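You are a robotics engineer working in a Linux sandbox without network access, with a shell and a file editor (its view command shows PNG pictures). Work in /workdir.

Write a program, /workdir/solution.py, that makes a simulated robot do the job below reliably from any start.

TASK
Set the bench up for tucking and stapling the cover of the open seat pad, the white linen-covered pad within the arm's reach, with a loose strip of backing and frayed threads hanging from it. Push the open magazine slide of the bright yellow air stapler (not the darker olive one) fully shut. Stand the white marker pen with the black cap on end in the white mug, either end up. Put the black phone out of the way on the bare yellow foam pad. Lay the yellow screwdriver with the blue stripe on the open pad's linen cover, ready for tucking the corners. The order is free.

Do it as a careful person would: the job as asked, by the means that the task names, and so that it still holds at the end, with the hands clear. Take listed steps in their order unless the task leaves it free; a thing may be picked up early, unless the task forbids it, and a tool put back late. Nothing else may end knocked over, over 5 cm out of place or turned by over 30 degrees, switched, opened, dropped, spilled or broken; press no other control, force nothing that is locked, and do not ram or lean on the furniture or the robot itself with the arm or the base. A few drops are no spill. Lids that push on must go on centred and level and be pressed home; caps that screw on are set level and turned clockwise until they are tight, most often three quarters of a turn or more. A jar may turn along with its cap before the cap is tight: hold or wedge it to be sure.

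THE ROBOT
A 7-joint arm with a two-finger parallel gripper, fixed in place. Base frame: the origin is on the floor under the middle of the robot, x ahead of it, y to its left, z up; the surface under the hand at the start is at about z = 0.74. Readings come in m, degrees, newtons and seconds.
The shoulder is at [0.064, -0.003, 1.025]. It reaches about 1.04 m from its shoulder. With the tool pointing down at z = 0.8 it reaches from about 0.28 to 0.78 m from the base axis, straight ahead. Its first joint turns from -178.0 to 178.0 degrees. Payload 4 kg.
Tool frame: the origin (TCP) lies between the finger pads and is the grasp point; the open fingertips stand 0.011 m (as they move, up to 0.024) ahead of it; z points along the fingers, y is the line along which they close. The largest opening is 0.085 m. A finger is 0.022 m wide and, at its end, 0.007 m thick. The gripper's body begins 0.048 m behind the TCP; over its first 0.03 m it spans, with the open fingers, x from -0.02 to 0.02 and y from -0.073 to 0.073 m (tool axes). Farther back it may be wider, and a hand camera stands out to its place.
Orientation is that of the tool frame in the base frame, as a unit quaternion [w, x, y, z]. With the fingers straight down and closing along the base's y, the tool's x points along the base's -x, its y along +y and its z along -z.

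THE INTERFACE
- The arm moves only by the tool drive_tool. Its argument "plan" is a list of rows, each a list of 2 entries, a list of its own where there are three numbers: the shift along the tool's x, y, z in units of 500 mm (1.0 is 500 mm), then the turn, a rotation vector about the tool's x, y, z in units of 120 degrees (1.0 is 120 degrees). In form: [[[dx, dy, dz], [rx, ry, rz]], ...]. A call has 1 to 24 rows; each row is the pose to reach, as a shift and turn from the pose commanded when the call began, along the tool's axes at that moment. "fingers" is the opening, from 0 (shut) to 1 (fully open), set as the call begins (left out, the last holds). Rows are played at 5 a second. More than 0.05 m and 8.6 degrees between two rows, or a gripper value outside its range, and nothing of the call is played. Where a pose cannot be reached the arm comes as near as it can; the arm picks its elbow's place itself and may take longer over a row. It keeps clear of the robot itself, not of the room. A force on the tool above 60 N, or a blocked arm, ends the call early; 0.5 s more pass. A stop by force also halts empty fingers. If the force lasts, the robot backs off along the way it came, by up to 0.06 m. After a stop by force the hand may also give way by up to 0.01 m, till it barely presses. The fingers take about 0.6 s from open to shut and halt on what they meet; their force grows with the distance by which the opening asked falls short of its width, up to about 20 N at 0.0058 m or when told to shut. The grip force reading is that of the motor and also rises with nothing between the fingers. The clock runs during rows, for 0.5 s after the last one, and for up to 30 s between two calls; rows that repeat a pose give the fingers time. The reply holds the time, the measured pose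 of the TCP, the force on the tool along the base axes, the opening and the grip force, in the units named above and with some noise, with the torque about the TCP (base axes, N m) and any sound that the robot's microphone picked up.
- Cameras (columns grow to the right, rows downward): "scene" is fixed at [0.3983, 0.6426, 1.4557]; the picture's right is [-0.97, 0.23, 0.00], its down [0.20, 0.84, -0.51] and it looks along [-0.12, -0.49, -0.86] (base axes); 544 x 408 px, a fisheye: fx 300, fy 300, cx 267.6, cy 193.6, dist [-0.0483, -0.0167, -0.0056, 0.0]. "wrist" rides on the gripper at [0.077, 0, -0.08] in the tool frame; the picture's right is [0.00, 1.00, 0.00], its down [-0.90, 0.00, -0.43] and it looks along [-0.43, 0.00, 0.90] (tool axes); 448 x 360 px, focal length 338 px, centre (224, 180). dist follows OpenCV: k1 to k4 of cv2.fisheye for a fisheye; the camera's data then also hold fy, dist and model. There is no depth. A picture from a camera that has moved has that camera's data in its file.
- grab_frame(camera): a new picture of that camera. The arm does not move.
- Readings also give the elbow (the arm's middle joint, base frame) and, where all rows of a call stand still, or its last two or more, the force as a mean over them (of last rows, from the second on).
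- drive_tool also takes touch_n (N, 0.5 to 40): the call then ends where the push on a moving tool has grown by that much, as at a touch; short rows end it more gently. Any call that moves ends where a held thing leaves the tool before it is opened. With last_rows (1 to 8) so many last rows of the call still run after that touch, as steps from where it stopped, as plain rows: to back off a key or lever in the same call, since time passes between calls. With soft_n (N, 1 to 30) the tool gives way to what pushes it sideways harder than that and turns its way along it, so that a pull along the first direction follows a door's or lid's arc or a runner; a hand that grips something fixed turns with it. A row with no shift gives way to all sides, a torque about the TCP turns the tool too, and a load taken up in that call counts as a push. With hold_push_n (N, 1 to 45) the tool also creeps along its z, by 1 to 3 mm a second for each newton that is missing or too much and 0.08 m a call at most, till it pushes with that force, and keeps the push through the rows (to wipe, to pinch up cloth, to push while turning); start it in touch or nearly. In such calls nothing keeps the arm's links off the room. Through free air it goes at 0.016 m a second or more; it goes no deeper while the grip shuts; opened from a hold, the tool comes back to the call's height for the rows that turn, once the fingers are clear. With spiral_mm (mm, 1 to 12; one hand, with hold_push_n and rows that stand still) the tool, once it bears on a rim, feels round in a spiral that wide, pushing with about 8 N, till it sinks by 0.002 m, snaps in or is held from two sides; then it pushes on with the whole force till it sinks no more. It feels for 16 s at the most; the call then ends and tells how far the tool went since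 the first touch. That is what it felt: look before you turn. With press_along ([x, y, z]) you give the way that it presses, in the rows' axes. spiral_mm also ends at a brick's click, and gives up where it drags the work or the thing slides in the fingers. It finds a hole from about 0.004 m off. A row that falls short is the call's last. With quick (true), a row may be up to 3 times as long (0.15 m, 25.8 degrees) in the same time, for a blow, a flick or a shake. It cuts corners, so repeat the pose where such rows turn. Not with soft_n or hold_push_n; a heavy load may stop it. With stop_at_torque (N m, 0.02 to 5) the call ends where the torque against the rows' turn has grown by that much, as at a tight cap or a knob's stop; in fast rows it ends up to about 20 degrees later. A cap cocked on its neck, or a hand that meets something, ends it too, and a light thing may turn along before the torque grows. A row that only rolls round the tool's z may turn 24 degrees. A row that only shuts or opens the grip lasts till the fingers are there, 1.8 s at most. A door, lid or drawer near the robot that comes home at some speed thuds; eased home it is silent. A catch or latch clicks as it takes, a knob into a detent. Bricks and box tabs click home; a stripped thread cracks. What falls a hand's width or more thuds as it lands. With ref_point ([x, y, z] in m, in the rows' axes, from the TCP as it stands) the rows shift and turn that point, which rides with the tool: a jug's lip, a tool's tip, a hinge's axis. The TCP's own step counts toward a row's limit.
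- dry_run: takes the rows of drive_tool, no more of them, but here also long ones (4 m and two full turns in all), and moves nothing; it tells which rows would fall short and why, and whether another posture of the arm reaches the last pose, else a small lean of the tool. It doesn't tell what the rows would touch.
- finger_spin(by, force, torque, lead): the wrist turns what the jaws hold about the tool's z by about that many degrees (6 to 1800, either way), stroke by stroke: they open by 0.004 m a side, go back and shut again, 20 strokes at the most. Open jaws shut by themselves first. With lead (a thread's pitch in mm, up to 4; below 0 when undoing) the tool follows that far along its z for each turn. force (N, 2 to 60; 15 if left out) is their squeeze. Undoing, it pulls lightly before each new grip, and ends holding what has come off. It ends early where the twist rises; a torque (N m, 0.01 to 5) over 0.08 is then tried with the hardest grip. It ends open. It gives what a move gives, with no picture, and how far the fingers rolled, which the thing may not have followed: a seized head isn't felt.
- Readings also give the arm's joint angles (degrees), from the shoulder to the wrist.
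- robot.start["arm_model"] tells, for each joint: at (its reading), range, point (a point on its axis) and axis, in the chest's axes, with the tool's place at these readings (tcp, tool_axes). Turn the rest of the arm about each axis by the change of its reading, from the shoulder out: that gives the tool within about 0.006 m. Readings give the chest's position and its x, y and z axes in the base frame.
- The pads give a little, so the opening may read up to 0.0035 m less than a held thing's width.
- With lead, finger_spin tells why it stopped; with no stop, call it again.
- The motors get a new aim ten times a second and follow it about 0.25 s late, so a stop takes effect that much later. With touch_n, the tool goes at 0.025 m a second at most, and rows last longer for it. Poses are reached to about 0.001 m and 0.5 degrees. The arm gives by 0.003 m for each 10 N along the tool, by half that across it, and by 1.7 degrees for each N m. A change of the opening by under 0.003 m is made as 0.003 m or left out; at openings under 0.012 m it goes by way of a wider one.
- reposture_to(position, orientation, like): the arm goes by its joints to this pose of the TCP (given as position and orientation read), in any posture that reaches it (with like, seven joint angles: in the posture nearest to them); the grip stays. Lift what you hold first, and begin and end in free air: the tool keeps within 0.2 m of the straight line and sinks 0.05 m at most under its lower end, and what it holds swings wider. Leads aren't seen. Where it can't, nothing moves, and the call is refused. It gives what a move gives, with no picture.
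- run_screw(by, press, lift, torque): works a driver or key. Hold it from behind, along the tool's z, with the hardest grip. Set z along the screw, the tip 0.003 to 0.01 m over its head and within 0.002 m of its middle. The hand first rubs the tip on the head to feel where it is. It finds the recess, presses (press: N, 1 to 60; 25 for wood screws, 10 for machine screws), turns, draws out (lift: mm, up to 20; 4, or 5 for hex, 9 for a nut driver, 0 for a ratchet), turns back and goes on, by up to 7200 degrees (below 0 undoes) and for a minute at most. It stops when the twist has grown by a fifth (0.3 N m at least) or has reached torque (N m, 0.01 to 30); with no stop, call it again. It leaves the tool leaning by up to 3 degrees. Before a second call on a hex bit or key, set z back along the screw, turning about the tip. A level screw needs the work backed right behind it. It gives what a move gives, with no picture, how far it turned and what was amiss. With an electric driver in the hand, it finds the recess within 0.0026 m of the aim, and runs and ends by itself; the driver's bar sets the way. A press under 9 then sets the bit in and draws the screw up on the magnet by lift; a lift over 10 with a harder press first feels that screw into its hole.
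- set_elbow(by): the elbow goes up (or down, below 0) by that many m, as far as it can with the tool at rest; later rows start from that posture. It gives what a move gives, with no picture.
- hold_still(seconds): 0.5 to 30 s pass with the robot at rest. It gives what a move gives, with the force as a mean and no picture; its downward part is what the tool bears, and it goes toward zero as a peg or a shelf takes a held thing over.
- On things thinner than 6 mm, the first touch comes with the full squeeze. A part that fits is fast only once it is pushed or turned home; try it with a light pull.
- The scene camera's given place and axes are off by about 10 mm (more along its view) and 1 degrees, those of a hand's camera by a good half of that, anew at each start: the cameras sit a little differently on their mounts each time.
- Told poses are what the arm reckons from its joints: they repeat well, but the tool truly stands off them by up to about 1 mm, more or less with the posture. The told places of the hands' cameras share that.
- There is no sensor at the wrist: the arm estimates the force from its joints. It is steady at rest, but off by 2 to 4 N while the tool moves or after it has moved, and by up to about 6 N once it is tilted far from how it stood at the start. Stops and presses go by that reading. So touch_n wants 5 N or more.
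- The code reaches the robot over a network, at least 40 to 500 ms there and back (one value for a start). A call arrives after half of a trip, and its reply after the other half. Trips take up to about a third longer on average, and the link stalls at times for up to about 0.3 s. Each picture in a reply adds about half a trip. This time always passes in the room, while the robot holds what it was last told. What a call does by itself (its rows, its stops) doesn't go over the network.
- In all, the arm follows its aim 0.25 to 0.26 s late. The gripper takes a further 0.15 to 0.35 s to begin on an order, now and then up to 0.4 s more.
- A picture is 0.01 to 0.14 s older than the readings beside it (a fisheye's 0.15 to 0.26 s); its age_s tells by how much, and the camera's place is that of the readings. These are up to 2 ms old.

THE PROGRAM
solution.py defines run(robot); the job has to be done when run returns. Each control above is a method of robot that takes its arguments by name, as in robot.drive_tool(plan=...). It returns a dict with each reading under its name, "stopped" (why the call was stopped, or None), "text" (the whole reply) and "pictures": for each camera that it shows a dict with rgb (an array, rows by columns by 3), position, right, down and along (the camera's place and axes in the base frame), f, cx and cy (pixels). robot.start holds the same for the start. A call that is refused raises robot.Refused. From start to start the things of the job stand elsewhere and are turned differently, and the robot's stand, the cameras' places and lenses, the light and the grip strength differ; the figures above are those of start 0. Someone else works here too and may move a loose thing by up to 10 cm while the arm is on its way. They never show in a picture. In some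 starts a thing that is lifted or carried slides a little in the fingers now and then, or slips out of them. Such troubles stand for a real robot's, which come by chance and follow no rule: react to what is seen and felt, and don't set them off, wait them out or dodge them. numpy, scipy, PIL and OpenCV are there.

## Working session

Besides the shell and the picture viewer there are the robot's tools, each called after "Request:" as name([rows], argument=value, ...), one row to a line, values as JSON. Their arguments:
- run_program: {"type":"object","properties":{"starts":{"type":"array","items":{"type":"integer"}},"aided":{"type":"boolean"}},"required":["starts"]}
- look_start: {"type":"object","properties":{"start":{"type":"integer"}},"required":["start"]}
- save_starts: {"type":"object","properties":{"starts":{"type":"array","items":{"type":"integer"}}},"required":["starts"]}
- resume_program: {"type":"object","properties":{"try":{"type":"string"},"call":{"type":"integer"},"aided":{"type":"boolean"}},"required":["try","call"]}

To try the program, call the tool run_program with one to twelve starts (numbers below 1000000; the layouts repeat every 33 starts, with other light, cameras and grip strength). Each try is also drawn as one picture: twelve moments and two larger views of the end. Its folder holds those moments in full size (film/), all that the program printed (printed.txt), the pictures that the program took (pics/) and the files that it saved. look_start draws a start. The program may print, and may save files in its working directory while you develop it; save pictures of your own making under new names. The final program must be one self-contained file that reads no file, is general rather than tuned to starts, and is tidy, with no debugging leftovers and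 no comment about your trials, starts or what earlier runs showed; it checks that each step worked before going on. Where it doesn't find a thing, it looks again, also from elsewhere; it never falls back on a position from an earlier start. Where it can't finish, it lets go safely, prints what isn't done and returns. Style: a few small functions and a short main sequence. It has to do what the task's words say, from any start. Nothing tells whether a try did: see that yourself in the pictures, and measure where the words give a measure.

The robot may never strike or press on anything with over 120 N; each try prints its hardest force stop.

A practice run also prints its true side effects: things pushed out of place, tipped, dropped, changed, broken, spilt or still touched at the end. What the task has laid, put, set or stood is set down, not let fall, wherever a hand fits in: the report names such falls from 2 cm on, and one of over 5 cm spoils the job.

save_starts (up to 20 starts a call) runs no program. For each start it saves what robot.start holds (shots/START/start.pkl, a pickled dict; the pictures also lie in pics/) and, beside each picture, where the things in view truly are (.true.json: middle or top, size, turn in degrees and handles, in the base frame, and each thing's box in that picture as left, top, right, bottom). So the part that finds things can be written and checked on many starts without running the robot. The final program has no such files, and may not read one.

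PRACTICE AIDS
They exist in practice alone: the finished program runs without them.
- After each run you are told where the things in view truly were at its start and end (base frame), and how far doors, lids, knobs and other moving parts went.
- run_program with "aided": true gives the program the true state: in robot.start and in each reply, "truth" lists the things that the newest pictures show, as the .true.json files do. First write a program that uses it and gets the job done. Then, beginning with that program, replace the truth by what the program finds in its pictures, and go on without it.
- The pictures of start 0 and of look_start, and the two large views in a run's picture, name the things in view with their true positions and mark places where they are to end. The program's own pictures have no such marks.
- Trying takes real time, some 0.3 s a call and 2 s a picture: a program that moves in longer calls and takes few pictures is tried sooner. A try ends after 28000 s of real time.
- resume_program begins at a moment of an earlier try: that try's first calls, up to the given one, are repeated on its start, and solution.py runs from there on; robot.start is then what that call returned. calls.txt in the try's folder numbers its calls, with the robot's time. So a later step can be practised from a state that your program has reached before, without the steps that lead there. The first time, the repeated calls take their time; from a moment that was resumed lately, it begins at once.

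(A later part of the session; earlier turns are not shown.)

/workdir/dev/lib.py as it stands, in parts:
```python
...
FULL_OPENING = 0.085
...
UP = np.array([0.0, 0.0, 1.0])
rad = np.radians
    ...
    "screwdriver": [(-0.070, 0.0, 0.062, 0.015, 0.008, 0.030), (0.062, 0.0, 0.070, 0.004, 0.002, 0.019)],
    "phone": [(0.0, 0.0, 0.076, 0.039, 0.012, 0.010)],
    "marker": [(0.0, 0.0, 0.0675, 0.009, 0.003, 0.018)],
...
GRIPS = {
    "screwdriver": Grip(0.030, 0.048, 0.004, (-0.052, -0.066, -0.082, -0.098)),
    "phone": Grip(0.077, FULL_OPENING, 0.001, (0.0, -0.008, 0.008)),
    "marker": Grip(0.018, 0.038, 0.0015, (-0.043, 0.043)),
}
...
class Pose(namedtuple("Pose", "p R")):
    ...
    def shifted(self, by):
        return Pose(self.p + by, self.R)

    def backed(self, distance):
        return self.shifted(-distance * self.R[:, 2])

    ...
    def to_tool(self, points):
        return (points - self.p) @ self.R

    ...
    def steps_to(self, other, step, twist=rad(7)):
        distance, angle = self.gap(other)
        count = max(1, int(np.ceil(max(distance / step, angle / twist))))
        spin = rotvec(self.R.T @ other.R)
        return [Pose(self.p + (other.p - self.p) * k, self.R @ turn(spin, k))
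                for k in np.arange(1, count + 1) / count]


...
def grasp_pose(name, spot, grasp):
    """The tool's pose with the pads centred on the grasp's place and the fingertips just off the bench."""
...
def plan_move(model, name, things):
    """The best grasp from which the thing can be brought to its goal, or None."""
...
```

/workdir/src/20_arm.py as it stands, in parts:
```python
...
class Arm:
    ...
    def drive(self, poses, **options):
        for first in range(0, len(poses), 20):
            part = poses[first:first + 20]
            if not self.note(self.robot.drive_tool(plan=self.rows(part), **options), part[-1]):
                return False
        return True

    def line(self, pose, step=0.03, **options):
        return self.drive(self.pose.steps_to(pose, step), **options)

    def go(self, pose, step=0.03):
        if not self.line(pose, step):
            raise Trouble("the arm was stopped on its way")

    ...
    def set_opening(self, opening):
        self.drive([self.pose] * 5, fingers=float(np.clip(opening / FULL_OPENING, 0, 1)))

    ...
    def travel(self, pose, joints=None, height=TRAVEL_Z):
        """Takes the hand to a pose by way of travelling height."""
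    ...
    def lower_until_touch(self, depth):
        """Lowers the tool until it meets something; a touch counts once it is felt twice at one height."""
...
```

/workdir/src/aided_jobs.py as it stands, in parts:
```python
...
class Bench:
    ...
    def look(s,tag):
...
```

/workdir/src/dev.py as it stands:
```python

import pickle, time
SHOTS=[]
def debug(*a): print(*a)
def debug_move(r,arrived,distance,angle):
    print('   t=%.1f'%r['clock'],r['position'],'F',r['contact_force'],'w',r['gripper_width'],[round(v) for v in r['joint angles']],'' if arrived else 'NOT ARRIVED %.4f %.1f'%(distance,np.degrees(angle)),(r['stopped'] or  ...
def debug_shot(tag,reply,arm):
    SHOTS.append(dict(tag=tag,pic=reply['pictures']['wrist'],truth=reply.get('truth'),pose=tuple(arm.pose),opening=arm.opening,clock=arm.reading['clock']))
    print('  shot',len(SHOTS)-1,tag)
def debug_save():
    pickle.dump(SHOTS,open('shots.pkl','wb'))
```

Request:
run_program(starts=[1,0,15], aided=true)

```text
start 1: the program ran to its end; ended at 206 s after 130 calls; force stops 0; side effects: phone was dropped, not set down; mobile phone was let fall 5 cm into its place; picture: runs/008_start1/film.png
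truly, at the start (base frame, m): yellow air stapler magazine slide middle [0.538, -0.068, 0.762], slid to 0.08 (shut 0.0, open 0.11); mobile phone middle [0.518, -0.27, 0.745], turned 5.0 degrees; foam of the bare seat pad top [1.08, -0.15, 0.796], turned -94.0 degrees; marker pen middle [0.62, -0.478, 0.749], turned 53.0 degrees; mug middle [0.688, -0.336, 0.787], turned -28.0 degrees; blue-striped screwdriver middle [0.675, 0.137, 0.755], turned 167.0 degrees; linen cover middle [0.617, 0.499, 0.778], its own corners [[0.29, 0.614, 0.743], [0.478, 0.223, 0.751], [0.898, 0.367, 0.742], [0.767, 0.77, 0.742]], 83% lying open; yellow air stapler hose coupler middle [0.519, 0.01, 0.762], turned -90.0 degrees; yellow air stapler trigger middle [0.673, -0.03, 0.762], turned to -0.0 degrees (shut 0.0, open 14.0); yellow air stapler middle [0.645, -0.008, 0.762], turned -90.0 degrees
truly, at the end (base frame, m): yellow air stapler magazine slide middle [0.618, -0.068, 0.762], slid to -0.0 (shut 0.0, open 0.11); mobile phone middle [0.969, -0.076, 0.8], turned 86.0 degrees; foam of the bare seat pad top [1.08, -0.15, 0.796], turned -94.0 degrees; marker pen middle [0.739, -0.365, 0.814], turned 32.0 degrees; mug middle [0.752, -0.373, 0.787], turned -27.0 degrees; blue-striped screwdriver middle [0.526, 0.466, 0.812], turned -83.0 degrees; linen cover middle [0.617, 0.499, 0.778], its own corners [[0.288, 0.615, 0.748], [0.478, 0.223, 0.751], [0.898, 0.367, 0.742], [0.767, 0.77, 0.742]], 83% lying open; loose thread middle [0.767, -0.126, 0.741]; yellow air stapler trigger middle [0.673, -0.03, 0.762], turned to -0.0 degrees (shut 0.0, open 14.0)
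truly, parts that move: yellow air stapler magazine slide slides from 0 (shut) to 110 (open) mm: 80 at the start, -0 to 80 on the way, -0 at the end; yellow air stapler trigger turns from 0 (shut) to 14 (open) degrees: -0 at the start, -0 to -0 on the way, -0 at the end; olive air stapler magazine slide slides from 0 (shut) to 110 (open) mm: 0 at the start, 0 to 0 on the way, 0 at the end
6, -0.4405, 0.7927] F [0.4, -2.1, 2.1] w 0.0384 [-37, 68, 0, 38, 0, 67, -90]   
  shot 32 near marker
   t=175.2 [0.6435, -0.4423, 0.7675] F [0.3, -2.4, 3.2] w 0.0384 [-37, 70, 0, 38, 0, 65, -90]   
down True
   t=177.3 [0.6443, -0.4421, 0.7682] F [-0.4, -3.5, 3.3] w 0.0205 [-37, 70, 0, 38, 0, 66, -90]   
GRIP 0.0205
  shot 33 held grip marker
   HELD marker pen [ 0.042 -0.001  0.019] 53.0 2
   t=179.0 [0.6441, -0.4422, 0.8085] F [-0.1, -0.2, -0.1] w 0.0205 [-37, 67, 1, 36, -1, 70, -90]   
  shot 34 held lifted marker
   HELD marker pen [ 0.044 -0.001  0.018] 53.0 2
dry every row is in reach
   t=183.8 [0.6901, -0.2935, 0.9508] F [-1.0, -3.2, 1.1] w 0.0198 [-55, 66, -27, 42, -32, 79, -79]   
   t=186.8 [0.7185, -0.3735, 0.9675] F [1.0, -5.1, 3.1] w 0.0198 [-71, 78, -46, 59, -58, 57, -55]   
  shot 35 held over marker
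   HELD marker pen [ 0.043 -0.001  0.02 ] 154.0 90
   t=188.4 [0.7189, -0.3732, 0.9067] F [0.3, -6.2, 4.6] w 0.0198 [-70, 84, -45, 57, -57, 59, -51]   
  shot 36 held in marker
   HELD marker pen [ 0.044 -0.001  0.02 ] 153.0 90
   t=189.8 [0.7189, -0.3732, 0.8721] F [1.3, -5.8, 3.2] w 0.0198 [-69, 88, -44, 54, -57, 60, -49]   
   t=191.8 [0.7184, -0.3739, 0.8575] F [1.8, -6.3, 6.6] w 0.0198 [-69, 90, -44, 53, -57, 60, -48] NOT ARRIVED 0.0100 0.2 stopped in row 7: the force on the tool changed by as much as was aske 
   t=192.8 [0.7193, -0.373, 0.8632] F [1.3, -4.6, 2.7] w 0.0198 [-69, 89, -44, 54, -57, 60, -49]   
   t=194.3 [0.7192, -0.3728, 0.8575] F [0.9, -4.6, 3.8] w 0.0198 [-69, 90, -43, 53, -57, 60, -48] NOT ARRIVED 0.0100 0.2 stopped in row 5: the force on the tool changed by as much as was aske 
touch True dz 0.0000
  shot 37 held down marker
   HELD marker pen [ 0.043 -0.001  0.02 ] 151.0 90
   t=196.3 [0.7192, -0.3729, 0.8575] F [0.6, -4.6, 3.3] w 0.048 [-69, 90, -43, 53, -57, 60, -48]   
   t=197.7 [0.6919, -0.3851, 0.858] F [1.7, -4.9, 3.5] w 0.048 [-72, 89, -43, 55, -56, 62, -48]   
   t=198.9 [0.6202, -0.4211, 0.8573] F [0.8, -5.4, 3.1] w 0.048 [-79, 88, -40, 56, -54, 68, -49]   
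  shot 38 after marker
MOVED marker [ 0.62  -0.478  0.925  0.74 ] [ 0.739 -0.365  0.559  0.747] tcp [ 0.62  -0.421  0.858] after marker
   t=200.9 [0.6203, -0.4214, 0.8573] F [0.1, -5.2, 2.7] w 0.0848 [-79, 88, -40, 56, -54, 68, -49]   
   t=202.5 [0.6202, -0.4211, 0.9798] F [1.9, -6.1, 2.6] w 0.0848 [-80, 75, -42, 63, -56, 67, -56]   
   t=206.2 [0.7052, -0.3481, 1.0445] F [-0.1, -1.5, 1.7] w 0.0848 [-28, 43, 0, 49, 0, 63, 0]   
  shot 39 placed marker

start 0: the program ran to its end; ended at 210 s after 135 calls; force stops 0; side effects: phone was dropped, not set down; mobile phone was let fall 5 cm into its place; picture: runs/008_start0/film.png
truly, at the start (base frame, m): yellow air stapler magazine slide middle [0.322, 0.297, 0.762], slid to 0.08 (shut 0.0, open 0.11); mobile phone middle [0.55, 0.173, 0.745], turned -149.0 degrees; foam of the bare seat pad top [0.763, 0.623, 0.796], turned -49.0 degrees; marker pen middle [0.662, 0.024, 0.749], turned -40.0 degrees; mug middle [0.779, 0.067, 0.787], turned -166.0 degrees; blue-striped screwdriver middle [0.42, 0.528, 0.755], turned -45.0 degrees; linen cover middle [-0.023, 0.754, 0.778], its own corners [[-0.336, 0.604, 0.743], [0.074, 0.461, 0.751], [0.269, 0.859, 0.742], [-0.108, 1.051, 0.742]], 83% lying open; yellow air stapler hose coupler middle [0.254, 0.339, 0.762], turned -45.0 degrees; yellow air stapler trigger middle [0.39, 0.42, 0.762], turned to -0.0 degrees (shut 0.0, open 14.0); yellow air stapler middle [0.356, 0.415, 0.762], turned -45.0 degrees
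truly, at the end (base frame, m): yellow air stapler magazine slide middle [0.379, 0.353, 0.762], slid to -0.0 (shut 0.0, open 0.11); mobile phone middle [0.635, 0.431, 0.783], turned -86.0 degrees; foam of the bare seat pad top [0.763, 0.623, 0.796], turned -49.0 degrees; marker pen middle [0.795, 0.073, 0.814], turned -32.0 degrees; mug middle [0.779, 0.067, 0.787], turned -166.0 degrees; blue-striped screwdriver middle [0.074, 0.707, 0.812], turned 55.0 degrees; linen cover middle [-0.023, 0.754, 0.778], its own corners [[-0.337, 0.603, 0.747], [0.074, 0.461, 0.751], [0.269, 0.859, 0.742], [-0.108, 1.051, 0.742]], 83% lying open; staple strip middle [1.018, -0.028, 0.745], turned -33.0 degrees; staple strip middle [1.05, -0.06, 0.745], turned -53.0 degrees; pliers middle [1.022, 0.283, 0.748], turned -30.0 degrees
truly, parts that move: yellow air stapler magazine slide slides from 0 (shut) to 110 (open) mm: 80 at the start, -0 to 80 on the way, -0 at the end; yellow air stapler trigger turns from 0 (shut) to 14 (open) degrees: -0 at the start, -0 to -0 on the way, -0 at the end
r pen [ 0.034 -0.     0.042] -39.0 2
   t=175.9 [0.6234, 0.0565, 0.8084] F [0.9, 0.2, 0.5] w 0.0167 [21, 43, 3, 101, 52, 30, -104]   
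  shot 33 held lifted marker
   HELD marker pen [ 0.034 -0.     0.042] -39.0 2
dry would fall short: row 17, 18 (row 17: joint 7 at its end (1 is at the shoulder); short by 0.0 m and 9.0 degrees; another posture of the arm reaches the last pose)
CARRY BY REPOSTURE True
   t=178.4 [0.6236, 0.0566, 1.0306] F [0.1, 2.2, 0.1] w 0.0167 [13, 25, -9, 85, 35, 59, -76]   
REFUSED 3 [0.78  0.081 1.03 ] [22. 39. -2. 83. 79. 46. 73.] it found no way there; nothing moved
   t=183.3 [0.7054, 0.0444, 1.0301] F [1.4, 1.8, 1.6] w 0.0167 [17, 32, -7, 84, 58, 54, -2]   
   t=188.5 [0.7798, 0.0812, 1.0293] F [-0.4, 3.1, 1.0] w 0.0167 [23, 39, -2, 83, 79, 46, 73]   
   t=189.6 [0.7792, 0.0806, 0.9748] F [0.0, 2.7, 2.7] w 0.0167 [24, 44, 1, 86, 85, 44, 62]   
  shot 34 held over marker
   HELD marker pen [0.035 0.    0.042] -96.0 90
   t=191.1 [0.7797, 0.0817, 0.9153] F [0.4, 3.8, 2.2] w 0.0167 [26, 49, 3, 88, 91, 43, 52]   
  shot 35 held in marker
   HELD marker pen [0.034 0.002 0.041] -97.0 90
   t=192.6 [0.78, 0.081, 0.8793] F [-0.1, 3.3, 0.7] w 0.0167 [26, 53, 4, 88, 95, 42, 46]   
   t=194.5 [0.7798, 0.0805, 0.8648] F [-0.1, 2.7, 3.1] w 0.0167 [26, 54, 4, 88, 97, 42, 43] NOT ARRIVED 0.0098 0.2 stopped in row 7: the force on the tool changed by as much as was aske 
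   t=195.5 [0.7795, 0.0816, 0.8707] F [0.8, 2.0, 1.4] w 0.0167 [26, 54, 4, 88, 96, 42, 44]   
   t=196.9 [0.78, 0.0813, 0.8651] F [0.8, 3.6, 4.4] w 0.0167 [26, 54, 4, 88, 96, 42, 44] NOT ARRIVED 0.0101 0.1 stopped in row 4: the force on the tool changed by as much as was aske 
touch True dz 0.0001
  shot 36 held down marker
   HELD marker pen [0.034 0.001 0.041] -175.0 89
   t=199.0 [0.7801, 0.0813, 0.8652] F [0.9, 3.4, 3.6] w 0.0479 [26, 54, 4, 88, 96, 42, 44]   
   t=200.4 [0.7576, 0.0948, 0.8798] F [0.1, 4.0, 2.0] w 0.0479 [28, 52, 4, 92, 95, 44, 43]   
   t=201.7 [0.6968, 0.1297, 0.9202] F [-1.4, 2.0, 2.1] w 0.0479 [34, 44, 2, 99, 90, 49, 44]   
  shot 37 after marker
MOVED marker [ 0.662  0.024 -0.698  0.74 ] [ 0.795  0.073 -0.559  0.747] tcp [0.698 0.129 0.92 ] after marker
   t=203.9 [0.697, 0.1295, 0.9202] F [-1.4, 1.9, 2.1] w 0.0847 [34, 44, 2, 99, 90, 49, 44]   
   t=204.9 [0.6967, 0.1291, 0.9796] F [1.1, 1.6, 0.9] w 0.0847 [33, 38, 0, 97, 84, 50, 55]   
   t=209.9 [0.7618, 0.0674, 1.0448] F [-1.0, 0.9, -1.3] w 0.0847 [5, 38, -1, 58, 1, 59, 0]   
  shot 38 placed marker

start 15: the program ran to its end; ended at 196 s after 133 calls; force stops 0; side effects: none; picture: runs/008_start15/film.png
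truly, at the start (base frame, m): yellow air stapler magazine slide middle [0.388, -0.368, 0.762], slid to 0.08 (shut 0.0, open 0.11); mobile phone middle [0.529, -0.529, 0.745], turned 73.0 degrees; foam of the bare seat pad top [0.93, -0.45, 0.796], turned -94.0 degrees; marker pen middle [0.371, -0.8, 0.749], turned -84.0 degrees; mug middle [0.537, -0.761, 0.787], turned -22.0 degrees; blue-striped screwdriver middle [0.763, -0.163, 0.755], turned 1.0 degrees; linen cover middle [0.467, 0.199, 0.778], its own corners [[0.14, 0.314, 0.743], [0.328, -0.077, 0.751], [0.748, 0.067, 0.742], [0.617, 0.47, 0.742]], 83% lying open
truly, at the end (base frame, m): yellow air stapler magazine slide middle [0.468, -0.368, 0.762], slid to -0.0 (shut 0.0, open 0.11); mobile phone middle [0.886, -0.386, 0.801], turned 53.0 degrees; foam of the bare seat pad top [0.93, -0.45, 0.796], turned -94.0 degrees; marker pen middle [0.518, -0.752, 0.814], turned -28.0 degrees; mug middle [0.537, -0.761, 0.787], turned -22.0 degrees; blue-striped screwdriver middle [0.502, 0.097, 0.811], turned 21.0 degrees; linen cover middle [0.467, 0.199, 0.778], its own corners [[0.141, 0.314, 0.742], [0.328, -0.077, 0.751], [0.748, 0.067, 0.742], [0.617, 0.47, 0.742]], 83% lying open
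truly, parts that move: yellow air stapler magazine slide slides from 0 (shut) to 110 (open) mm: 80 at the start, -0 to 80 on the way, -0 at the end; yellow air stapler trigger turns from 0 (shut) to 14 (open) degrees: -0 at the start, -0 to -0 on the way, -0 at the end
ady marker
   t=163.2 [0.3645, -0.7372, 0.7894] F [1.4, -0.1, 1.2] w 0.038 [-63, 64, 2, 56, 16, 33, -32]   
  shot 34 near marker
   t=164.8 [0.3654, -0.7499, 0.7683] F [0.2, 0.7, 0.8] w 0.038 [-64, 67, 1, 52, 16, 34, -31]   
down True
   t=166.8 [0.3654, -0.7498, 0.7683] F [0.2, 0.6, 1.0] w 0.0167 [-64, 67, 1, 52, 16, 34, -31]   
GRIP 0.0167
  shot 35 held grip marker
   HELD marker pen [0.034 0.001 0.042] -83.0 3
   t=168.4 [0.366, -0.7498, 0.8081] F [1.5, 1.3, -0.5] w 0.0167 [-64, 64, 1, 51, 15, 37, -30]   
  shot 36 held lifted marker
   HELD marker pen [0.034 0.    0.042] -83.0 3
dry every row is in reach
   t=173.3 [0.4771, -0.7181, 0.9585] F [1.3, 0.8, -0.8] w 0.0167 [-74, 59, -13, 42, -22, 49, -79]   
   t=175.6 [0.503, -0.7465, 0.975] F [1.2, 2.2, -1.0] w 0.0167 [-80, 63, -23, 46, -41, 38, -102]   
  shot 37 held over marker
   HELD marker pen [0.034 0.001 0.042] -99.0 90
   t=177.1 [0.5022, -0.747, 0.9147] F [1.4, 1.1, 0.8] w 0.0167 [-82, 68, -26, 49, -43, 34, -94]   
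  shot 38 held in marker
   HELD marker pen [0.035 0.    0.042] -98.0 90
   t=178.5 [0.5028, -0.7469, 0.8794] F [2.1, 0.8, 0.9] w 0.0167 [-82, 71, -28, 49, -44, 32, -90]   
   t=180.5 [0.5031, -0.7468, 0.8675] F [0.9, 1.6, 2.0] w 0.0167 [-82, 72, -28, 49, -44, 31, -89] NOT ARRIVED 0.0125 0.1 stopped in row 7: the force on the tool changed by as much as was aske 
   t=181.5 [0.5021, -0.7459, 0.8726] F [1.9, 2.1, 0.0] w 0.0167 [-82, 72, -28, 50, -44, 31, -89]   
   t=183.0 [0.5024, -0.7461, 0.8674] F [1.9, 0.8, 1.6] w 0.0167 [-83, 72, -28, 50, -45, 31, -88] NOT ARRIVED 0.0124 0.3 stopped in row 5: the force on the tool changed by as much as was aske 
touch True dz 0.0024
  shot 39 held down marker
   HELD marker pen [0.036 0.002 0.042] 127.0 89
   t=185.2 [0.5024, -0.7461, 0.8672] F [1.1, 0.9, 0.9] w 0.0481 [-82, 72, -28, 50, -45, 31, -88]   
   t=186.6 [0.4792, -0.7353, 0.8822] F [1.2, 0.3, 1.2] w 0.0481 [-86, 69, -30, 56, -46, 30, -86]   
   t=187.9 [0.4151, -0.707, 0.9227] F [1.3, 1.0, 0.6] w 0.0481 [-95, 61, -33, 68, -47, 30, -81]   
  shot 40 after marker
MOVED marker [ 0.371 -0.8   -1.466  0.74 ] [ 0.518 -0.752 -0.489  0.747] tcp [ 0.415 -0.707  0.922] after marker
   t=190.1 [0.4155, -0.7068, 0.9225] F [1.5, 1.2, 0.5] w 0.0851 [-95, 61, -33, 68, -47, 30, -81]   
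   t=191.1 [0.4154, -0.7068, 0.98] F [0.6, 1.6, -0.8] w 0.0851 [-93, 56, -29, 66, -46, 35, -89]   
   t=196.3 [0.4792, -0.6867, 1.0342] F [1.3, -0.2, 0.6] w 0.0851 [-59, 48, -1, 46, 1, 50, 0]   
  shot 41 placed marker
```

```bash
cd /workdir; for r in $(ls -d runs/* | tail -3); do echo "== $r"; grep -E 'TROUBLE|touch|GRIP|^down|click|REFUSED|MOVED|CARRY|Error|thud|HELD' $r/printed.txt | cut -c1-150; done
```

```text
== runs/008_start0
REFUSED 3 [0.103 0.498 1.25 ] [85. -4.  0. 90. -0. 49.  0.] it found no way there; nothing moved
REFUSED 2 [0.103 0.498 1.25 ] [85. -4.  0. 90. -0. 49.  0.] it found no way there; nothing moved
REFUSED 1 [0.103 0.498 1.25 ] [85. -4.  0. 90. -0. 49.  0.] it found no way there; nothing moved
REFUSED 0 [0.136 0.494 1.25 ] [76. -4. -5. 90. -1. 49.  0.] it found no way there; nothing moved
TROUBLE no way to a pose (it found no way there; nothing moved)
   t=61.1 [0.3118, 0.2943, 0.775] F [-2.4, -4.0, 3.2] w 0.0 [48, 36, -2, 117, 2, 27, -6]   click
down True
GRIP 0.0296
   HELD blue-striped screwdriver [ 0.066 -0.001  0.013] -45.0 0
   HELD blue-striped screwdriver [ 0.066 -0.001  0.013] -45.0 0
   HELD blue-striped screwdriver [ 0.067 -0.001  0.013] 55.0 0
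touch True dz -0.0019
   HELD blue-striped screwdriver [ 0.067 -0.001  0.013] 55.0 0
MOVED screwdriver [ 0.42   0.528 -0.785  0.74 ] [0.074 0.707 0.96  0.796] tcp [0.036 0.653 0.934] after screwdriver
down True
GRIP 0.0802
   HELD mobile phone [-0.008 -0.     0.012] -149.0 0
   HELD mobile phone [-0.008 -0.     0.012] -149.0 0
TROUBLE phone the arm was stopped on its way
MOVED phone [ 0.55   0.173 -1.03   0.74 ] [0.635 0.431 0.07  0.738] tcp [0.627 0.023 0.965] view marker
down True
GRIP 0.0167
   HELD marker pen [ 0.034 -0.     0.042] -39.0 2
   HELD marker pen [ 0.034 -0.     0.042] -39.0 2
CARRY BY REPOSTURE True
REFUSED 3 [0.78  0.081 1.03 ] [22. 39. -2. 83. 79. 46. 73.] it found no way there; nothing moved
   HELD marker pen [0.035 0.    0.042] -96.0 90
   HELD marker pen [0.034 0.002 0.041] -97.0 90
touch True dz 0.0001
   HELD marker pen [0.034 0.001 0.041] -175.0 89
MOVED marker [ 0.662  0.024 -0.698  0.74 ] [ 0.795  0.073 -0.559  0.747] tcp [0.698 0.129 0.92 ] after marker
== runs/008_start1
   t=62.7 [0.5283, -0.0613, 0.7749] F [-5.2, -0.3, 0.8] w 0.0 [-6, 42, 2, 101, -2, 37, 9]   click
down True
GRIP 0.0294
   HELD blue-striped screwdriver [-0.052 -0.     0.006] 167.0 0
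   HELD blue-striped screwdriver [-0.052 -0.     0.006] 167.0 0
   HELD blue-striped screwdriver [-0.05  -0.     0.003] -83.0 6
touch True dz 0.0083
   HELD blue-striped screwdriver [-0.051  0.     0.002] -83.0 6
MOVED screwdriver [0.675 0.137 2.915 0.74 ] [ 0.526  0.466 -1.449  0.796] tcp [0.523 0.499 0.944] after screwdriver
down True
GRIP 0.08
   HELD mobile phone [-0.008 -0.     0.012] 5.0 0
   HELD mobile phone [-0.008 -0.     0.012] 5.0 0
TROUBLE phone the arm was stopped on its way
MOVED phone [ 0.518 -0.27   1.658  0.74 ] [ 0.969 -0.076  3.072  0.793] tcp [ 0.593 -0.455  0.965] view marker
MOVED mug [ 0.672 -0.328 -0.489  0.74 ] [ 0.736 -0.365 -0.471  0.74 ] tcp [ 0.633 -0.434  0.877] ready marker
down True
GRIP 0.0205
   HELD marker pen [ 0.042 -0.001  0.019] 53.0 2
   HELD marker pen [ 0.044 -0.001  0.018] 53.0 2
   HELD marker pen [ 0.043 -0.001  0.02 ] 154.0 90
   HELD marker pen [ 0.044 -0.001  0.02 ] 153.0 90
touch True dz 0.0000
   HELD marker pen [ 0.043 -0.001  0.02 ] 151.0 90
MOVED marker [ 0.62  -0.478  0.925  0.74 ] [ 0.739 -0.365  0.559  0.747] tcp [ 0.62  -0.421  0.858] after marker
== runs/008_start15
TROUBLE a pose is out of reach
TROUBLE a pose is out of reach
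   t=48.3 [0.379, -0.3619, 0.7748] F [-2.6, 1.4, 1.8] w 0.0 [-48, 43, 2, 98, -2, 38, 51]   click
down True
GRIP 0.0295
   HELD blue-striped screwdriver [ 0.051 -0.001  0.024] 2.0 0
   HELD blue-striped screwdriver [0.051 0.    0.024] 2.0 0
   HELD blue-striped screwdriver [ 0.051 -0.     0.024] 21.0 0
touch True dz -0.0013
   HELD blue-striped screwdriver [ 0.051 -0.     0.024] 21.0 0
MOVED screwdriver [ 0.763 -0.163  0.017  0.74 ] [0.502 0.097 0.367 0.796] tcp [0.434 0.071 0.935] after screwdriver
down True
GRIP 0.0799
   HELD mobile phone [-0.009  0.     0.011] 73.0 0
   HELD mobile phone [-0.009  0.     0.011] 73.0 0
   HELD mobile phone [-0.01  -0.     0.011] 54.0 0
touch True dz 0.0005
   HELD mobile phone [-0.009  0.     0.011] 53.0 0
MOVED phone [ 0.529 -0.529  2.845  0.74 ] [ 0.886 -0.386  2.496  0.795] tcp [ 0.817 -0.334  0.886] after phone
down True
GRIP 0.0167
   HELD marker pen [0.034 0.001 0.042] -83.0 3
   HELD marker pen [0.034 0.    0.042] -83.0 3
   HELD marker pen [0.034 0.001 0.042] -99.0 90
   HELD marker pen [0.035 0.    0.042] -98.0 90
touch True dz 0.0024
   HELD marker pen [0.036 0.002 0.042] 127.0 89
MOVED marker [ 0.371 -0.8   -1.466  0.74 ] [ 0.518 -0.752 -0.489  0.747] tcp [ 0.415 -0.707  0.922] after marker
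```

```bash
cd /workdir; for r in 008_start0 008_start1; do grep -A24 'plan phone' runs/$r/printed.txt | cut -c1-200; echo; done; grep -B3 -A3 'HELD blue-striped screwdriver \[-0.05  ' runs/008_start1/printed.txt | cut -c1-200
```

```text
plan phone [array([1., 0., 0.]), array([40.,  0.]), array([  49.,   48.,    0.,   87.,   42.,   66., -133.]), array([0.724, 0.573, 0.815]), array([41., 66., -0., 44., -0., 30.,  1.])] 2.05
   t=123.9 [0.5163, 0.1614, 0.9801] F [-1.1, -0.5, -0.6] w 0.0847 [20, 12, 1, 112, 0, 30, 0]   
   t=130.7 [0.5126, 0.2353, 0.9798] F [1.6, 0.2, 2.1] w 0.0847 [49, 37, 1, 79, 38, 80, -120]   
   t=132.3 [0.513, 0.2354, 0.843] F [0.4, 0.6, 2.8] w 0.0847 [50, 48, 1, 87, 41, 66, -132]   
   t=133.8 [0.5131, 0.235, 0.8434] F [0.5, 0.2, 2.9] w 0.0847 [50, 48, 1, 87, 41, 66, -132]   
  shot 24 ready phone
   t=135.5 [0.5407, 0.1877, 0.778] F [1.6, -0.5, 2.3] w 0.0847 [46, 54, 5, 91, 45, 55, -135]   
  shot 25 near phone
   t=137.1 [0.5486, 0.1747, 0.7591] F [-0.5, -0.7, 2.3] w 0.0847 [45, 56, 6, 92, 46, 52, -136]   
down True
   t=139.1 [0.5487, 0.1746, 0.7591] F [-0.1, -0.1, 1.2] w 0.0802 [45, 56, 6, 92, 46, 52, -136]   
GRIP 0.0802
  shot 26 held grip phone
   HELD mobile phone [-0.008 -0.     0.012] -149.0 0
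   t=140.8 [0.549, 0.1747, 0.799] F [1.9, 0.3, -0.3] w 0.0802 [44, 51, 4, 92, 46, 55, -133]   
  shot 27 held lifted phone
   HELD mobile phone [-0.008 -0.     0.012] -149.0 0
dry every row is in reach
   t=145.7 [0.6234, 0.3723, 0.8582] F [0.5, 0.5, -0.5] w 0.0802 [33, 52, -18, 66, 39, 57, -74]   
   t=148.0 [0.66, 0.4535, 0.8596] F [-0.7, 0.3, -0.2] w 0.0 [31, 58, -24, 56, 40, 52, -54] NOT ARRIVED 0.1364 35.5 stopped in row 8: the held thing left the tool; the commanded pose is  
TROUBLE phone the arm was stopped on its way
   t=150.4 [0.6599, 0.4537, 0.8596] F [-0.7, 0.4, -0.3] w 0.0851 [31, 58, -24, 56, 40, 52, -54]   
   t=152.0 [0.6595, 0.4534, 0.9795] F [0.3, 0.7, -1.6] w 0.0851 [32, 53, -27, 45, 35, 67, -46]   
   t=155.0 [0.6263, 0.0224, 0.98] F [0.0, 2.2, 1.0] w 0.0851 [2, 22, -1, 97, 0, 35, 1]   
   t=155.8 [0.6265, 0.0225, 0.9649] F [0.2, 2.1, -0.1] w 0.0851 [2, 24, 0, 98, 0, 33, 0]   

plan phone [array([1., 0., 1.]), array([40.,  0.]), array([  -0.,   40.,    0.,  109., -119.,  -47.,   46.]), array([ 0.975, -0.07 ,  0.815]), array([-4., 76., -0., 22.,  1., 42., -1.])] 4.51
   t=122.5 [0.4878, -0.2523, 0.9801] F [-0.1, -3.0, 1.4] w 0.0851 [-30, 14, 1, 110, 0, 31, 1]   
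   t=130.0 [0.5115, -0.1978, 0.9801] F [-2.2, -2.1, 2.2] w 0.0851 [-4, 26, -6, 101, -130, -62, 65]   
   t=131.6 [0.5115, -0.198, 0.8429] F [-2.5, -1.5, 2.5] w 0.0851 [-1, 40, -1, 109, -118, -48, 44]   
   t=133.2 [0.5114, -0.198, 0.8434] F [-2.7, -1.7, 2.2] w 0.0851 [-1, 40, -2, 109, -118, -48, 44]   
  shot 25 ready phone
   t=134.4 [0.5166, -0.2524, 0.7773] F [-2.5, -2.3, 1.9] w 0.0851 [-5, 49, 4, 108, -108, -39, 38]   
  shot 26 near phone
   t=136.1 [0.5181, -0.2682, 0.759] F [-0.8, -0.5, 1.0] w 0.0851 [-5, 51, 6, 107, -106, -36, 36]   
down True
   t=138.1 [0.518, -0.268, 0.7592] F [-0.8, -0.7, 2.3] w 0.08 [-5, 51, 6, 107, -106, -36, 36]   
GRIP 0.08
  shot 27 held grip phone
   HELD mobile phone [-0.008 -0.     0.012] 5.0 0
   t=139.8 [0.5175, -0.2682, 0.7989] F [-1.0, -0.9, -0.8] w 0.08 [-6, 46, 4, 107, -110, -39, 42]   
  shot 28 held lifted phone
   HELD mobile phone [-0.008 -0.     0.012] 5.0 0
dry every row is in reach
   t=144.7 [0.8612, -0.1856, 0.8782] F [-1.7, -4.1, 2.5] w 0.08 [-9, 55, -2, 80, -54, -20, 13]   
   t=149.2 [0.9765, -0.035, 0.8787] F [1.1, -4.1, 1.7] w 0.08 [-8, 67, -7, 48, -25, 14, 15]   
   t=152.4 [0.9671, -0.0697, 0.8751] F [-1.2, -3.0, 4.3] w 0.0019 [-2, 72, 12, 27, -14, 42, 4] NOT ARRIVED 0.0266 0.1 stopped in row 13: the held thing left the tool; the commanded pose is 
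TROUBLE phone the arm was stopped on its way
   t=154.8 [0.9671, -0.0696, 0.8751] F [-1.2, -3.4, 4.2] w 0.0851 [-2, 72, 12, 27, -14, 42, 4]   
   t=156.3 [0.9464, -0.0685, 0.9803] F [-1.4, -3.7, 1.7] w 0.0851 [-2, 63, 12, 26, -13, 51, 3]   
   t=159.1 [0.5934, -0.4552, 0.9806] F [-0.5, -2.3, 1.9] w 0.0851 [-40, 39, 1, 67, -1, 48, 1]   

   t=92.9 [0.5649, 0.4696, 0.8602] F [0.8, 0.3, -0.2] w 0.0294 [32, 59, -23, 49, 15, 68, 33]   
   t=94.2 [0.5199, 0.5175, 0.8625] F [1.9, -0.9, 0.8] w 0.0294 [36, 60, -27, 47, 16, 69, 44]   
  shot 20 held over screwdriver
   HELD blue-striped screwdriver [-0.05  -0.     0.003] -83.0 6
   t=95.5 [0.5206, 0.5169, 0.8422] F [1.8, -0.3, 1.0] w 0.0294 [36, 61, -27, 49, 17, 67, 44]   
   t=97.1 [0.5201, 0.5173, 0.8346] F [0.7, -1.7, 1.5] w 0.0294 [35, 61, -27, 50, 17, 65, 44] NOT ARRIVED 0.0171 0.7 stopped in row 5: the force on the tool changed by as much as was aske 
   t=98.1 [0.5195, 0.5179, 0.8402] F [1.2, -1.4, -0.6] w 0.0294 [36, 62, -26, 48, 17, 68, 43]   
```

```bash
cd /workdir; sed -i 's/"phone": Grip(0.077, FULL_OPENING, 0.001,/"phone": Grip(0.080, FULL_OPENING, 0.001,/; s/"phone": \[(0.0, 0.0, 0.076, 0.039/"phone": [(0.0, 0.0, 0.076, 0.040/' src/10_head.py; cat src/10_head.py src/20_arm.py src/40_plan.py src/aided.py src/dev.py > dev/lib.py; cat dev/lib.py src/aided_jobs.py > solution.py; cat >> solution.py <<'E'
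def debug_move(*a): pass
def run(robot):
    b=Bench(robot); a=b.arm; name='phone'
    g0=plan_move(b.model,name,b.things)
    def held(tag):
        r=robot.grab_frame(camera='wrist'); debug_shot(tag,r,a)
        for k in r['truth']:
            if k['name']=='mobile phone': print('   ',tag,'t=%.0f'%a.reading['clock'],a.opening,a.pose.to_tool(np.array(k['centre'])).round(4),k['yaw'],k['tilt'],k['foot_top_z'])
    for tilt in (40,20,0):
        spot=b.things[name]; g=g0.grasp._replace(tilt=rad(tilt)); pose=grasp_pose(name,spot,g)
        a.travel(pose.backed(0.1)); a.set_opening(FULL_OPENING); a.go(pose.backed(0.015)); a.line(pose,0.005,touch_n=8)
        t=a.lower_until_touch(0.008); print('tilt',tilt,'touch',t,'dz %.4f'%(a.pose.p[2]-pose.p[2]),a.reading['contact_force'])
        a.go(pose); a.set_opening(0); held('grip'); print(a.reading['finger_force'])
        a.go(pose.shifted(0.03*UP),0.01); held('lift')
        for k in range(6):
            ok=a.drive(a.pose.steps_to(pose.shifted([0.04,0,0.03]),0.008)+pose.shifted([0.04,0,0.03]).steps_to(pose.shifted([0,0,0.03]),0.004)); held('carry %s'%ok)
            if not ok: break
        if ok: a.go(pose.shifted(0.002*UP),0.01)
        a.set_opening(FULL_OPENING); a.go(a.pose.backed(0.1)); b.look('x')
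    debug_save()
E
```

```text
(no output)
```

Request:
run_program(starts=[0,15], aided=true)

```text
start 0: the program ran to its end; ended at 157 s after 89 calls; force stops 0; side effects: none; picture: runs/009_start0/film.png
truly, at the start (base frame, m): yellow air stapler magazine slide middle [0.322, 0.297, 0.762], slid to 0.08 (shut 0.0, open 0.11); mobile phone middle [0.55, 0.173, 0.745], turned -149.0 degrees; foam of the bare seat pad top [0.763, 0.623, 0.796], turned -49.0 degrees; marker pen middle [0.662, 0.024, 0.749], turned -40.0 degrees; mug middle [0.779, 0.067, 0.787], turned -166.0 degrees; blue-striped screwdriver middle [0.42, 0.528, 0.755], turned -45.0 degrees; linen cover middle [-0.023, 0.754, 0.778], its own corners [[-0.336, 0.604, 0.743], [0.074, 0.461, 0.751], [0.269, 0.859, 0.742], [-0.108, 1.051, 0.742]], 83% lying open; yellow air stapler hose coupler middle [0.254, 0.339, 0.762], turned -45.0 degrees; yellow air stapler trigger middle [0.39, 0.42, 0.762], turned to -0.0 degrees (shut 0.0, open 14.0); yellow air stapler middle [0.356, 0.415, 0.762], turned -45.0 degrees
truly, at the end (base frame, m): yellow air stapler magazine slide middle [0.322, 0.297, 0.762], slid to 0.08 (shut 0.0, open 0.11); mobile phone middle [0.551, 0.174, 0.745], turned -149.0 degrees; foam of the bare seat pad top [0.763, 0.623, 0.796], turned -49.0 degrees; marker pen middle [0.662, 0.024, 0.749], turned -40.0 degrees; mug middle [0.779, 0.067, 0.787], turned -166.0 degrees; blue-striped screwdriver middle [0.42, 0.528, 0.755], turned -45.0 degrees; linen cover middle [-0.023, 0.754, 0.778], its own corners [[-0.336, 0.604, 0.743], [0.074, 0.461, 0.751], [0.269, 0.859, 0.742], [-0.108, 1.051, 0.742]], 83% lying open; yellow air stapler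 middle [0.356, 0.415, 0.762], turned -45.0 degrees; yellow air stapler hose coupler middle [0.254, 0.339, 0.762], turned -45.0 degrees
truly, parts that move: yellow air stapler magazine slide slides from 0 (shut) to 110 (open) mm: 80 at the start, 80 to 80 on the way, 80 at the end; yellow air stapler trigger turns from 0 (shut) to 14 (open) degrees: -0 at the start, -0 to -0 on the way, -0 at the end
[41., 66., -0., 44., -0., 30.,  1.])] 2.06
tilt 40 touch True dz -0.0028 [1.4, 2.8, 2.7]
  shot 1 grip
    grip t=32 0.0802 [-0.0076  0.      0.0107] -149.0 0 [0.74, 0.751]
19.7
  shot 2 lift
    lift t=34 0.0802 [-0.0069  0.0005  0.0113] -149.0 0 [0.77, 0.781]
  shot 3 carry True
    carry True t=38 0.0802 [-0.0076  0.      0.0107] -149.0 0 [0.77, 0.781]
  shot 4 carry True
    carry True t=42 0.0802 [-0.0069  0.      0.0099] -149.0 0 [0.77, 0.781]
  shot 5 carry True
    carry True t=46 0.0802 [-0.0072 -0.0009  0.011 ] -149.0 0 [0.77, 0.78]
  shot 6 carry True
    carry True t=50 0.0802 [-0.0089  0.      0.0122] -149.0 0 [0.767, 0.778]
  shot 7 carry True
    carry True t=54 0.0802 [-0.0076  0.0005  0.012 ] -149.0 0 [0.768, 0.779]
  shot 8 carry True
    carry True t=58 0.0802 [-0.0078 -0.0003  0.0131] -149.0 0 [0.767, 0.778]
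  shot 9 x
tilt 20 touch True dz -0.0035 [0.8, 1.8, 1.6]
  shot 10 grip
    grip t=78 0.0802 [-0.004   0.      0.0113] -149.0 0 [0.74, 0.751]
20.2
  shot 11 lift
    lift t=80 0.0802 [-0.0036  0.      0.0104] -149.0 0 [0.77, 0.781]
  shot 12 carry True
    carry True t=84 0.0802 [-0.0053  0.      0.0151] -149.0 0 [0.765, 0.777]
  shot 13 carry True
    carry True t=88 0.0802 [-0.0053  0.      0.0151] -149.0 0 [0.766, 0.777]
  shot 14 carry True
    carry True t=92 0.0802 [-0.005   0.      0.0142] -149.0 0 [0.766, 0.777]
  shot 15 carry True
    carry True t=96 0.0802 [-0.0053  0.      0.0151] -149.0 0 [0.766, 0.777]
  shot 16 carry True
    carry True t=100 0.0802 [-0.005   0.      0.0142] -149.0 0 [0.766, 0.778]
  shot 17 carry True
    carry True t=104 0.0802 [-0.005   0.      0.0142] -149.0 0 [0.766, 0.777]
  shot 18 x
tilt 0 touch True dz -0.0033 [0.0, -0.6, 1.4]
  shot 19 grip
    grip t=125 0.0802 [ 0.    -0.     0.009] -149.0 0 [0.74, 0.751]
19.9
  shot 20 lift
    lift t=127 0.0802 [ 0.0005 -0.0009  0.008 ] -149.0 0 [0.77, 0.781]
  shot 21 carry True
    carry True t=131 0.0802 [-0.0003 -0.0014  0.008 ] -149.0 0 [0.771, 0.782]
  shot 22 carry True
    carry True t=135 0.0802 [ 0.0005 -0.0009  0.014 ] -149.0 0 [0.764, 0.775]
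  shot 23 carry True
    carry True t=139 0.0802 [ 0.0005 -0.0009  0.015 ] -149.0 0 [0.764, 0.775]
  shot 24 carry True
    carry True t=143 0.0802 [ 0.0005 -0.0009  0.014 ] -149.0 0 [0.764, 0.775]
  shot 25 carry True
    carry True t=147 0.0802 [-0.0003 -0.0014  0.014 ] -149.0 0 [0.764, 0.775]
  shot 26 carry True
    carry True t=151 0.0802 [ 0.0005 -0.0009  0.014 ] -149.0 0 [0.764, 0.775]
  shot 27 x

start 15: the program ran to its end; ended at 152 s after 89 calls; force stops 0; side effects: none; picture: runs/009_start15/film.png
truly, at the start (base frame, m): yellow air stapler magazine slide middle [0.388, -0.368, 0.762], slid to 0.08 (shut 0.0, open 0.11); mobile phone middle [0.529, -0.529, 0.745], turned 73.0 degrees; foam of the bare seat pad top [0.93, -0.45, 0.796], turned -94.0 degrees; marker pen middle [0.371, -0.8, 0.749], turned -84.0 degrees; mug middle [0.537, -0.761, 0.787], turned -22.0 degrees; blue-striped screwdriver middle [0.763, -0.163, 0.755], turned 1.0 degrees; linen cover middle [0.467, 0.199, 0.778], its own corners [[0.14, 0.314, 0.743], [0.328, -0.077, 0.751], [0.748, 0.067, 0.742], [0.617, 0.47, 0.742]], 83% lying open
truly, at the end (base frame, m): yellow air stapler magazine slide middle [0.388, -0.368, 0.762], slid to 0.08 (shut 0.0, open 0.11); mobile phone middle [0.53, -0.53, 0.745], turned 73.0 degrees; foam of the bare seat pad top [0.93, -0.45, 0.796], turned -94.0 degrees; marker pen middle [0.371, -0.8, 0.749], turned -84.0 degrees; mug middle [0.537, -0.761, 0.787], turned -22.0 degrees; linen cover middle [0.467, 0.199, 0.778], its own corners [[0.14, 0.314, 0.743], [0.328, -0.077, 0.751], [0.748, 0.067, 0.742], [0.617, 0.47, 0.742]], 83% lying open; loose thread middle [0.617, -0.426, 0.741]; yellow air stapler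 middle [0.495, -0.308, 0.762], turned -90.0 degrees; yellow air stapler hose coupler middle [0.369, -0.29, 0.762], turned -90.0 degrees; seat foam middle [0.93, -0.45, 0.772]; bare seat pad middle [0.93, -0.45, 0.747], turned -94.0 degrees
truly, parts that move: yellow air stapler magazine slide slides from 0 (shut) to 110 (open) mm: 80 at the start, 80 to 80 on the way, 80 at the end; yellow air stapler trigger turns from 0 (shut) to 14 (open) degrees: -0 at the start, -0 to -0 on the way, -0 at the end
81., -38., -38.]), array([ 0.885, -0.386,  0.814]), array([-21.,  69.,  -0.,  45.,  36.,  21., -45.])] 1.97
tilt 40 touch True dz -0.0026 [0.8, -0.1, 2.1]
  shot 1 grip
    grip t=26 0.0799 [-0.0076  0.      0.0107] 73.0 0 [0.74, 0.751]
20.6
  shot 2 lift
    lift t=27 0.0799 [-0.0064 -0.0012  0.0104] 73.0 0 [0.77, 0.781]
  shot 3 carry True
    carry True t=31 0.0799 [-0.0064 -0.0012  0.0104] 73.0 0 [0.771, 0.782]
  shot 4 carry True
    carry True t=36 0.0799 [-0.0062 -0.0003  0.0106] 73.0 0 [0.771, 0.782]
  shot 5 carry True
    carry True t=40 0.0799 [-0.0069  0.      0.0099] 73.0 0 [0.77, 0.781]
  shot 6 carry True
    carry True t=44 0.0799 [-0.0062 -0.0003  0.0106] 73.0 0 [0.77, 0.781]
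  shot 7 carry True
    carry True t=48 0.0799 [-0.0064 -0.0012  0.0104] 73.0 0 [0.77, 0.781]
  shot 8 carry True
    carry True t=52 0.0799 [-0.0071 -0.001   0.0097] 73.0 0 [0.77, 0.781]
  shot 9 x
tilt 20 touch True dz -0.0028 [1.7, 1.1, 1.4]
  shot 10 grip
    grip t=73 0.0799 [-0.004   0.      0.0113] 73.0 0 [0.74, 0.751]
20.8
  shot 11 lift
    lift t=75 0.0799 [-0.0044  0.001   0.0133] 73.0 0 [0.767, 0.779]
  shot 12 carry True
    carry True t=79 0.0799 [-0.0047  0.      0.0132] 73.0 0 [0.767, 0.779]
  shot 13 carry True
    carry True t=83 0.0799 [-0.0044  0.001   0.0133] 73.0 0 [0.767, 0.778]
  shot 14 carry True
    carry True t=87 0.0799 [-0.006  0.     0.017] 73.0 1 [0.763, 0.775]
  shot 15 carry True
    carry True t=91 0.0799 [-0.006  0.     0.017] 73.0 1 [0.763, 0.775]
  shot 16 carry True
    carry True t=95 0.0799 [-0.006  0.     0.017] 73.0 1 [0.763, 0.776]
  shot 17 carry True
    carry True t=99 0.0799 [-0.006  0.     0.017] 73.0 1 [0.763, 0.776]
  shot 18 x
tilt 0 touch True dz -0.0031 [1.0, 1.1, 2.4]
  shot 19 grip
    grip t=121 0.0799 [ 0.001  -0.0003  0.009 ] 73.0 0 [0.74, 0.751]
20.6
  shot 20 lift
    lift t=122 0.0799 [ 0.001  -0.0003  0.009 ] 73.0 0 [0.77, 0.781]
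  shot 21 carry True
    carry True t=126 0.0799 [ 0.001  -0.0003  0.008 ] 73.0 0 [0.77, 0.781]
  shot 22 carry True
    carry True t=130 0.0799 [ 0.0007 -0.0012  0.008 ] 73.0 0 [0.771, 0.781]
  shot 23 carry True
    carry True t=134 0.0799 [ 0.001  -0.0003  0.013 ] 73.0 0 [0.765, 0.776]
  shot 24 carry True
    carry True t=138 0.0799 [ 0.001  -0.0003  0.013 ] 73.0 0 [0.765, 0.776]
  shot 25 carry True
    carry True t=142 0.0799 [0.    0.    0.014] 73.0 0 [0.765, 0.776]
  shot 26 carry True
    carry True t=147 0.0799 [ 0.001  -0.0003  0.013 ] 73.0 0 [0.765, 0.776]
  shot 27 x
```

```bash
cd /workdir; cat dev/lib.py src/aided_jobs.py > solution.py; cat >> solution.py <<'E'
def debug_move(*a): pass
def debug_shot(*a): pass
def debug(*a): pass
def run(robot):
    b=Bench(robot); a=b.arm
    for name,key,n in (('phone','mobile phone',6),('screwdriver','blue-striped screwdriver',3),('marker','marker pen',3)):
      g0=plan_move(b.model,name,b.things)
      def rel():
        for k in a.reading['truth']:
            if k['name']==key: return a.pose.to_tool(np.array(k['centre']))@a.pose.R.T,k['tilt']
      for rep in range(n):
        spot=b.things[name]; g=g0.grasp; pose=grasp_pose(name,spot,g)
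        a.travel(pose.backed(0.1),g0.joints) if rep==0 else a.go(pose.backed(0.1))
        a.set_opening(GRIPS[name].opening); b.look('x'); pose=grasp_pose(name,b.things[name],g)
        a.go(pose.backed(0.015)); a.line(pose,0.005,touch_n=8); a.set_opening(0); r0=rel(); out=[]
        ok=a.line(pose.shifted(0.03*UP),0.01)
        inward=-pose.p*(1,1,0)/np.linalg.norm(pose.p[:2])
        for k in range(6):
            r=rel(); out.append('%.0f/%d'%(1000*(r0[0][2]-r[0][2]),r[1]))
            if not ok: break
            ok=a.line(pose.shifted(0.03*UP+(0.06*UP+0.02*inward)*(k%2==0)),0.015)
        print('REP',name,round(np.degrees(g.tilt)),' '.join(out),'ok' if ok else 'LOST '+str(a.reading['stopped'])[:50],a.reading.get('heard',''))
        if ok: a.line(pose.shifted(0.012*UP),0.01); a.lower_until_touch(0.012)
        a.set_opening(GRIPS[name].opening); a.go(a.pose.backed(0.1)); b.look('x')
E
```

```text
(no output)
```

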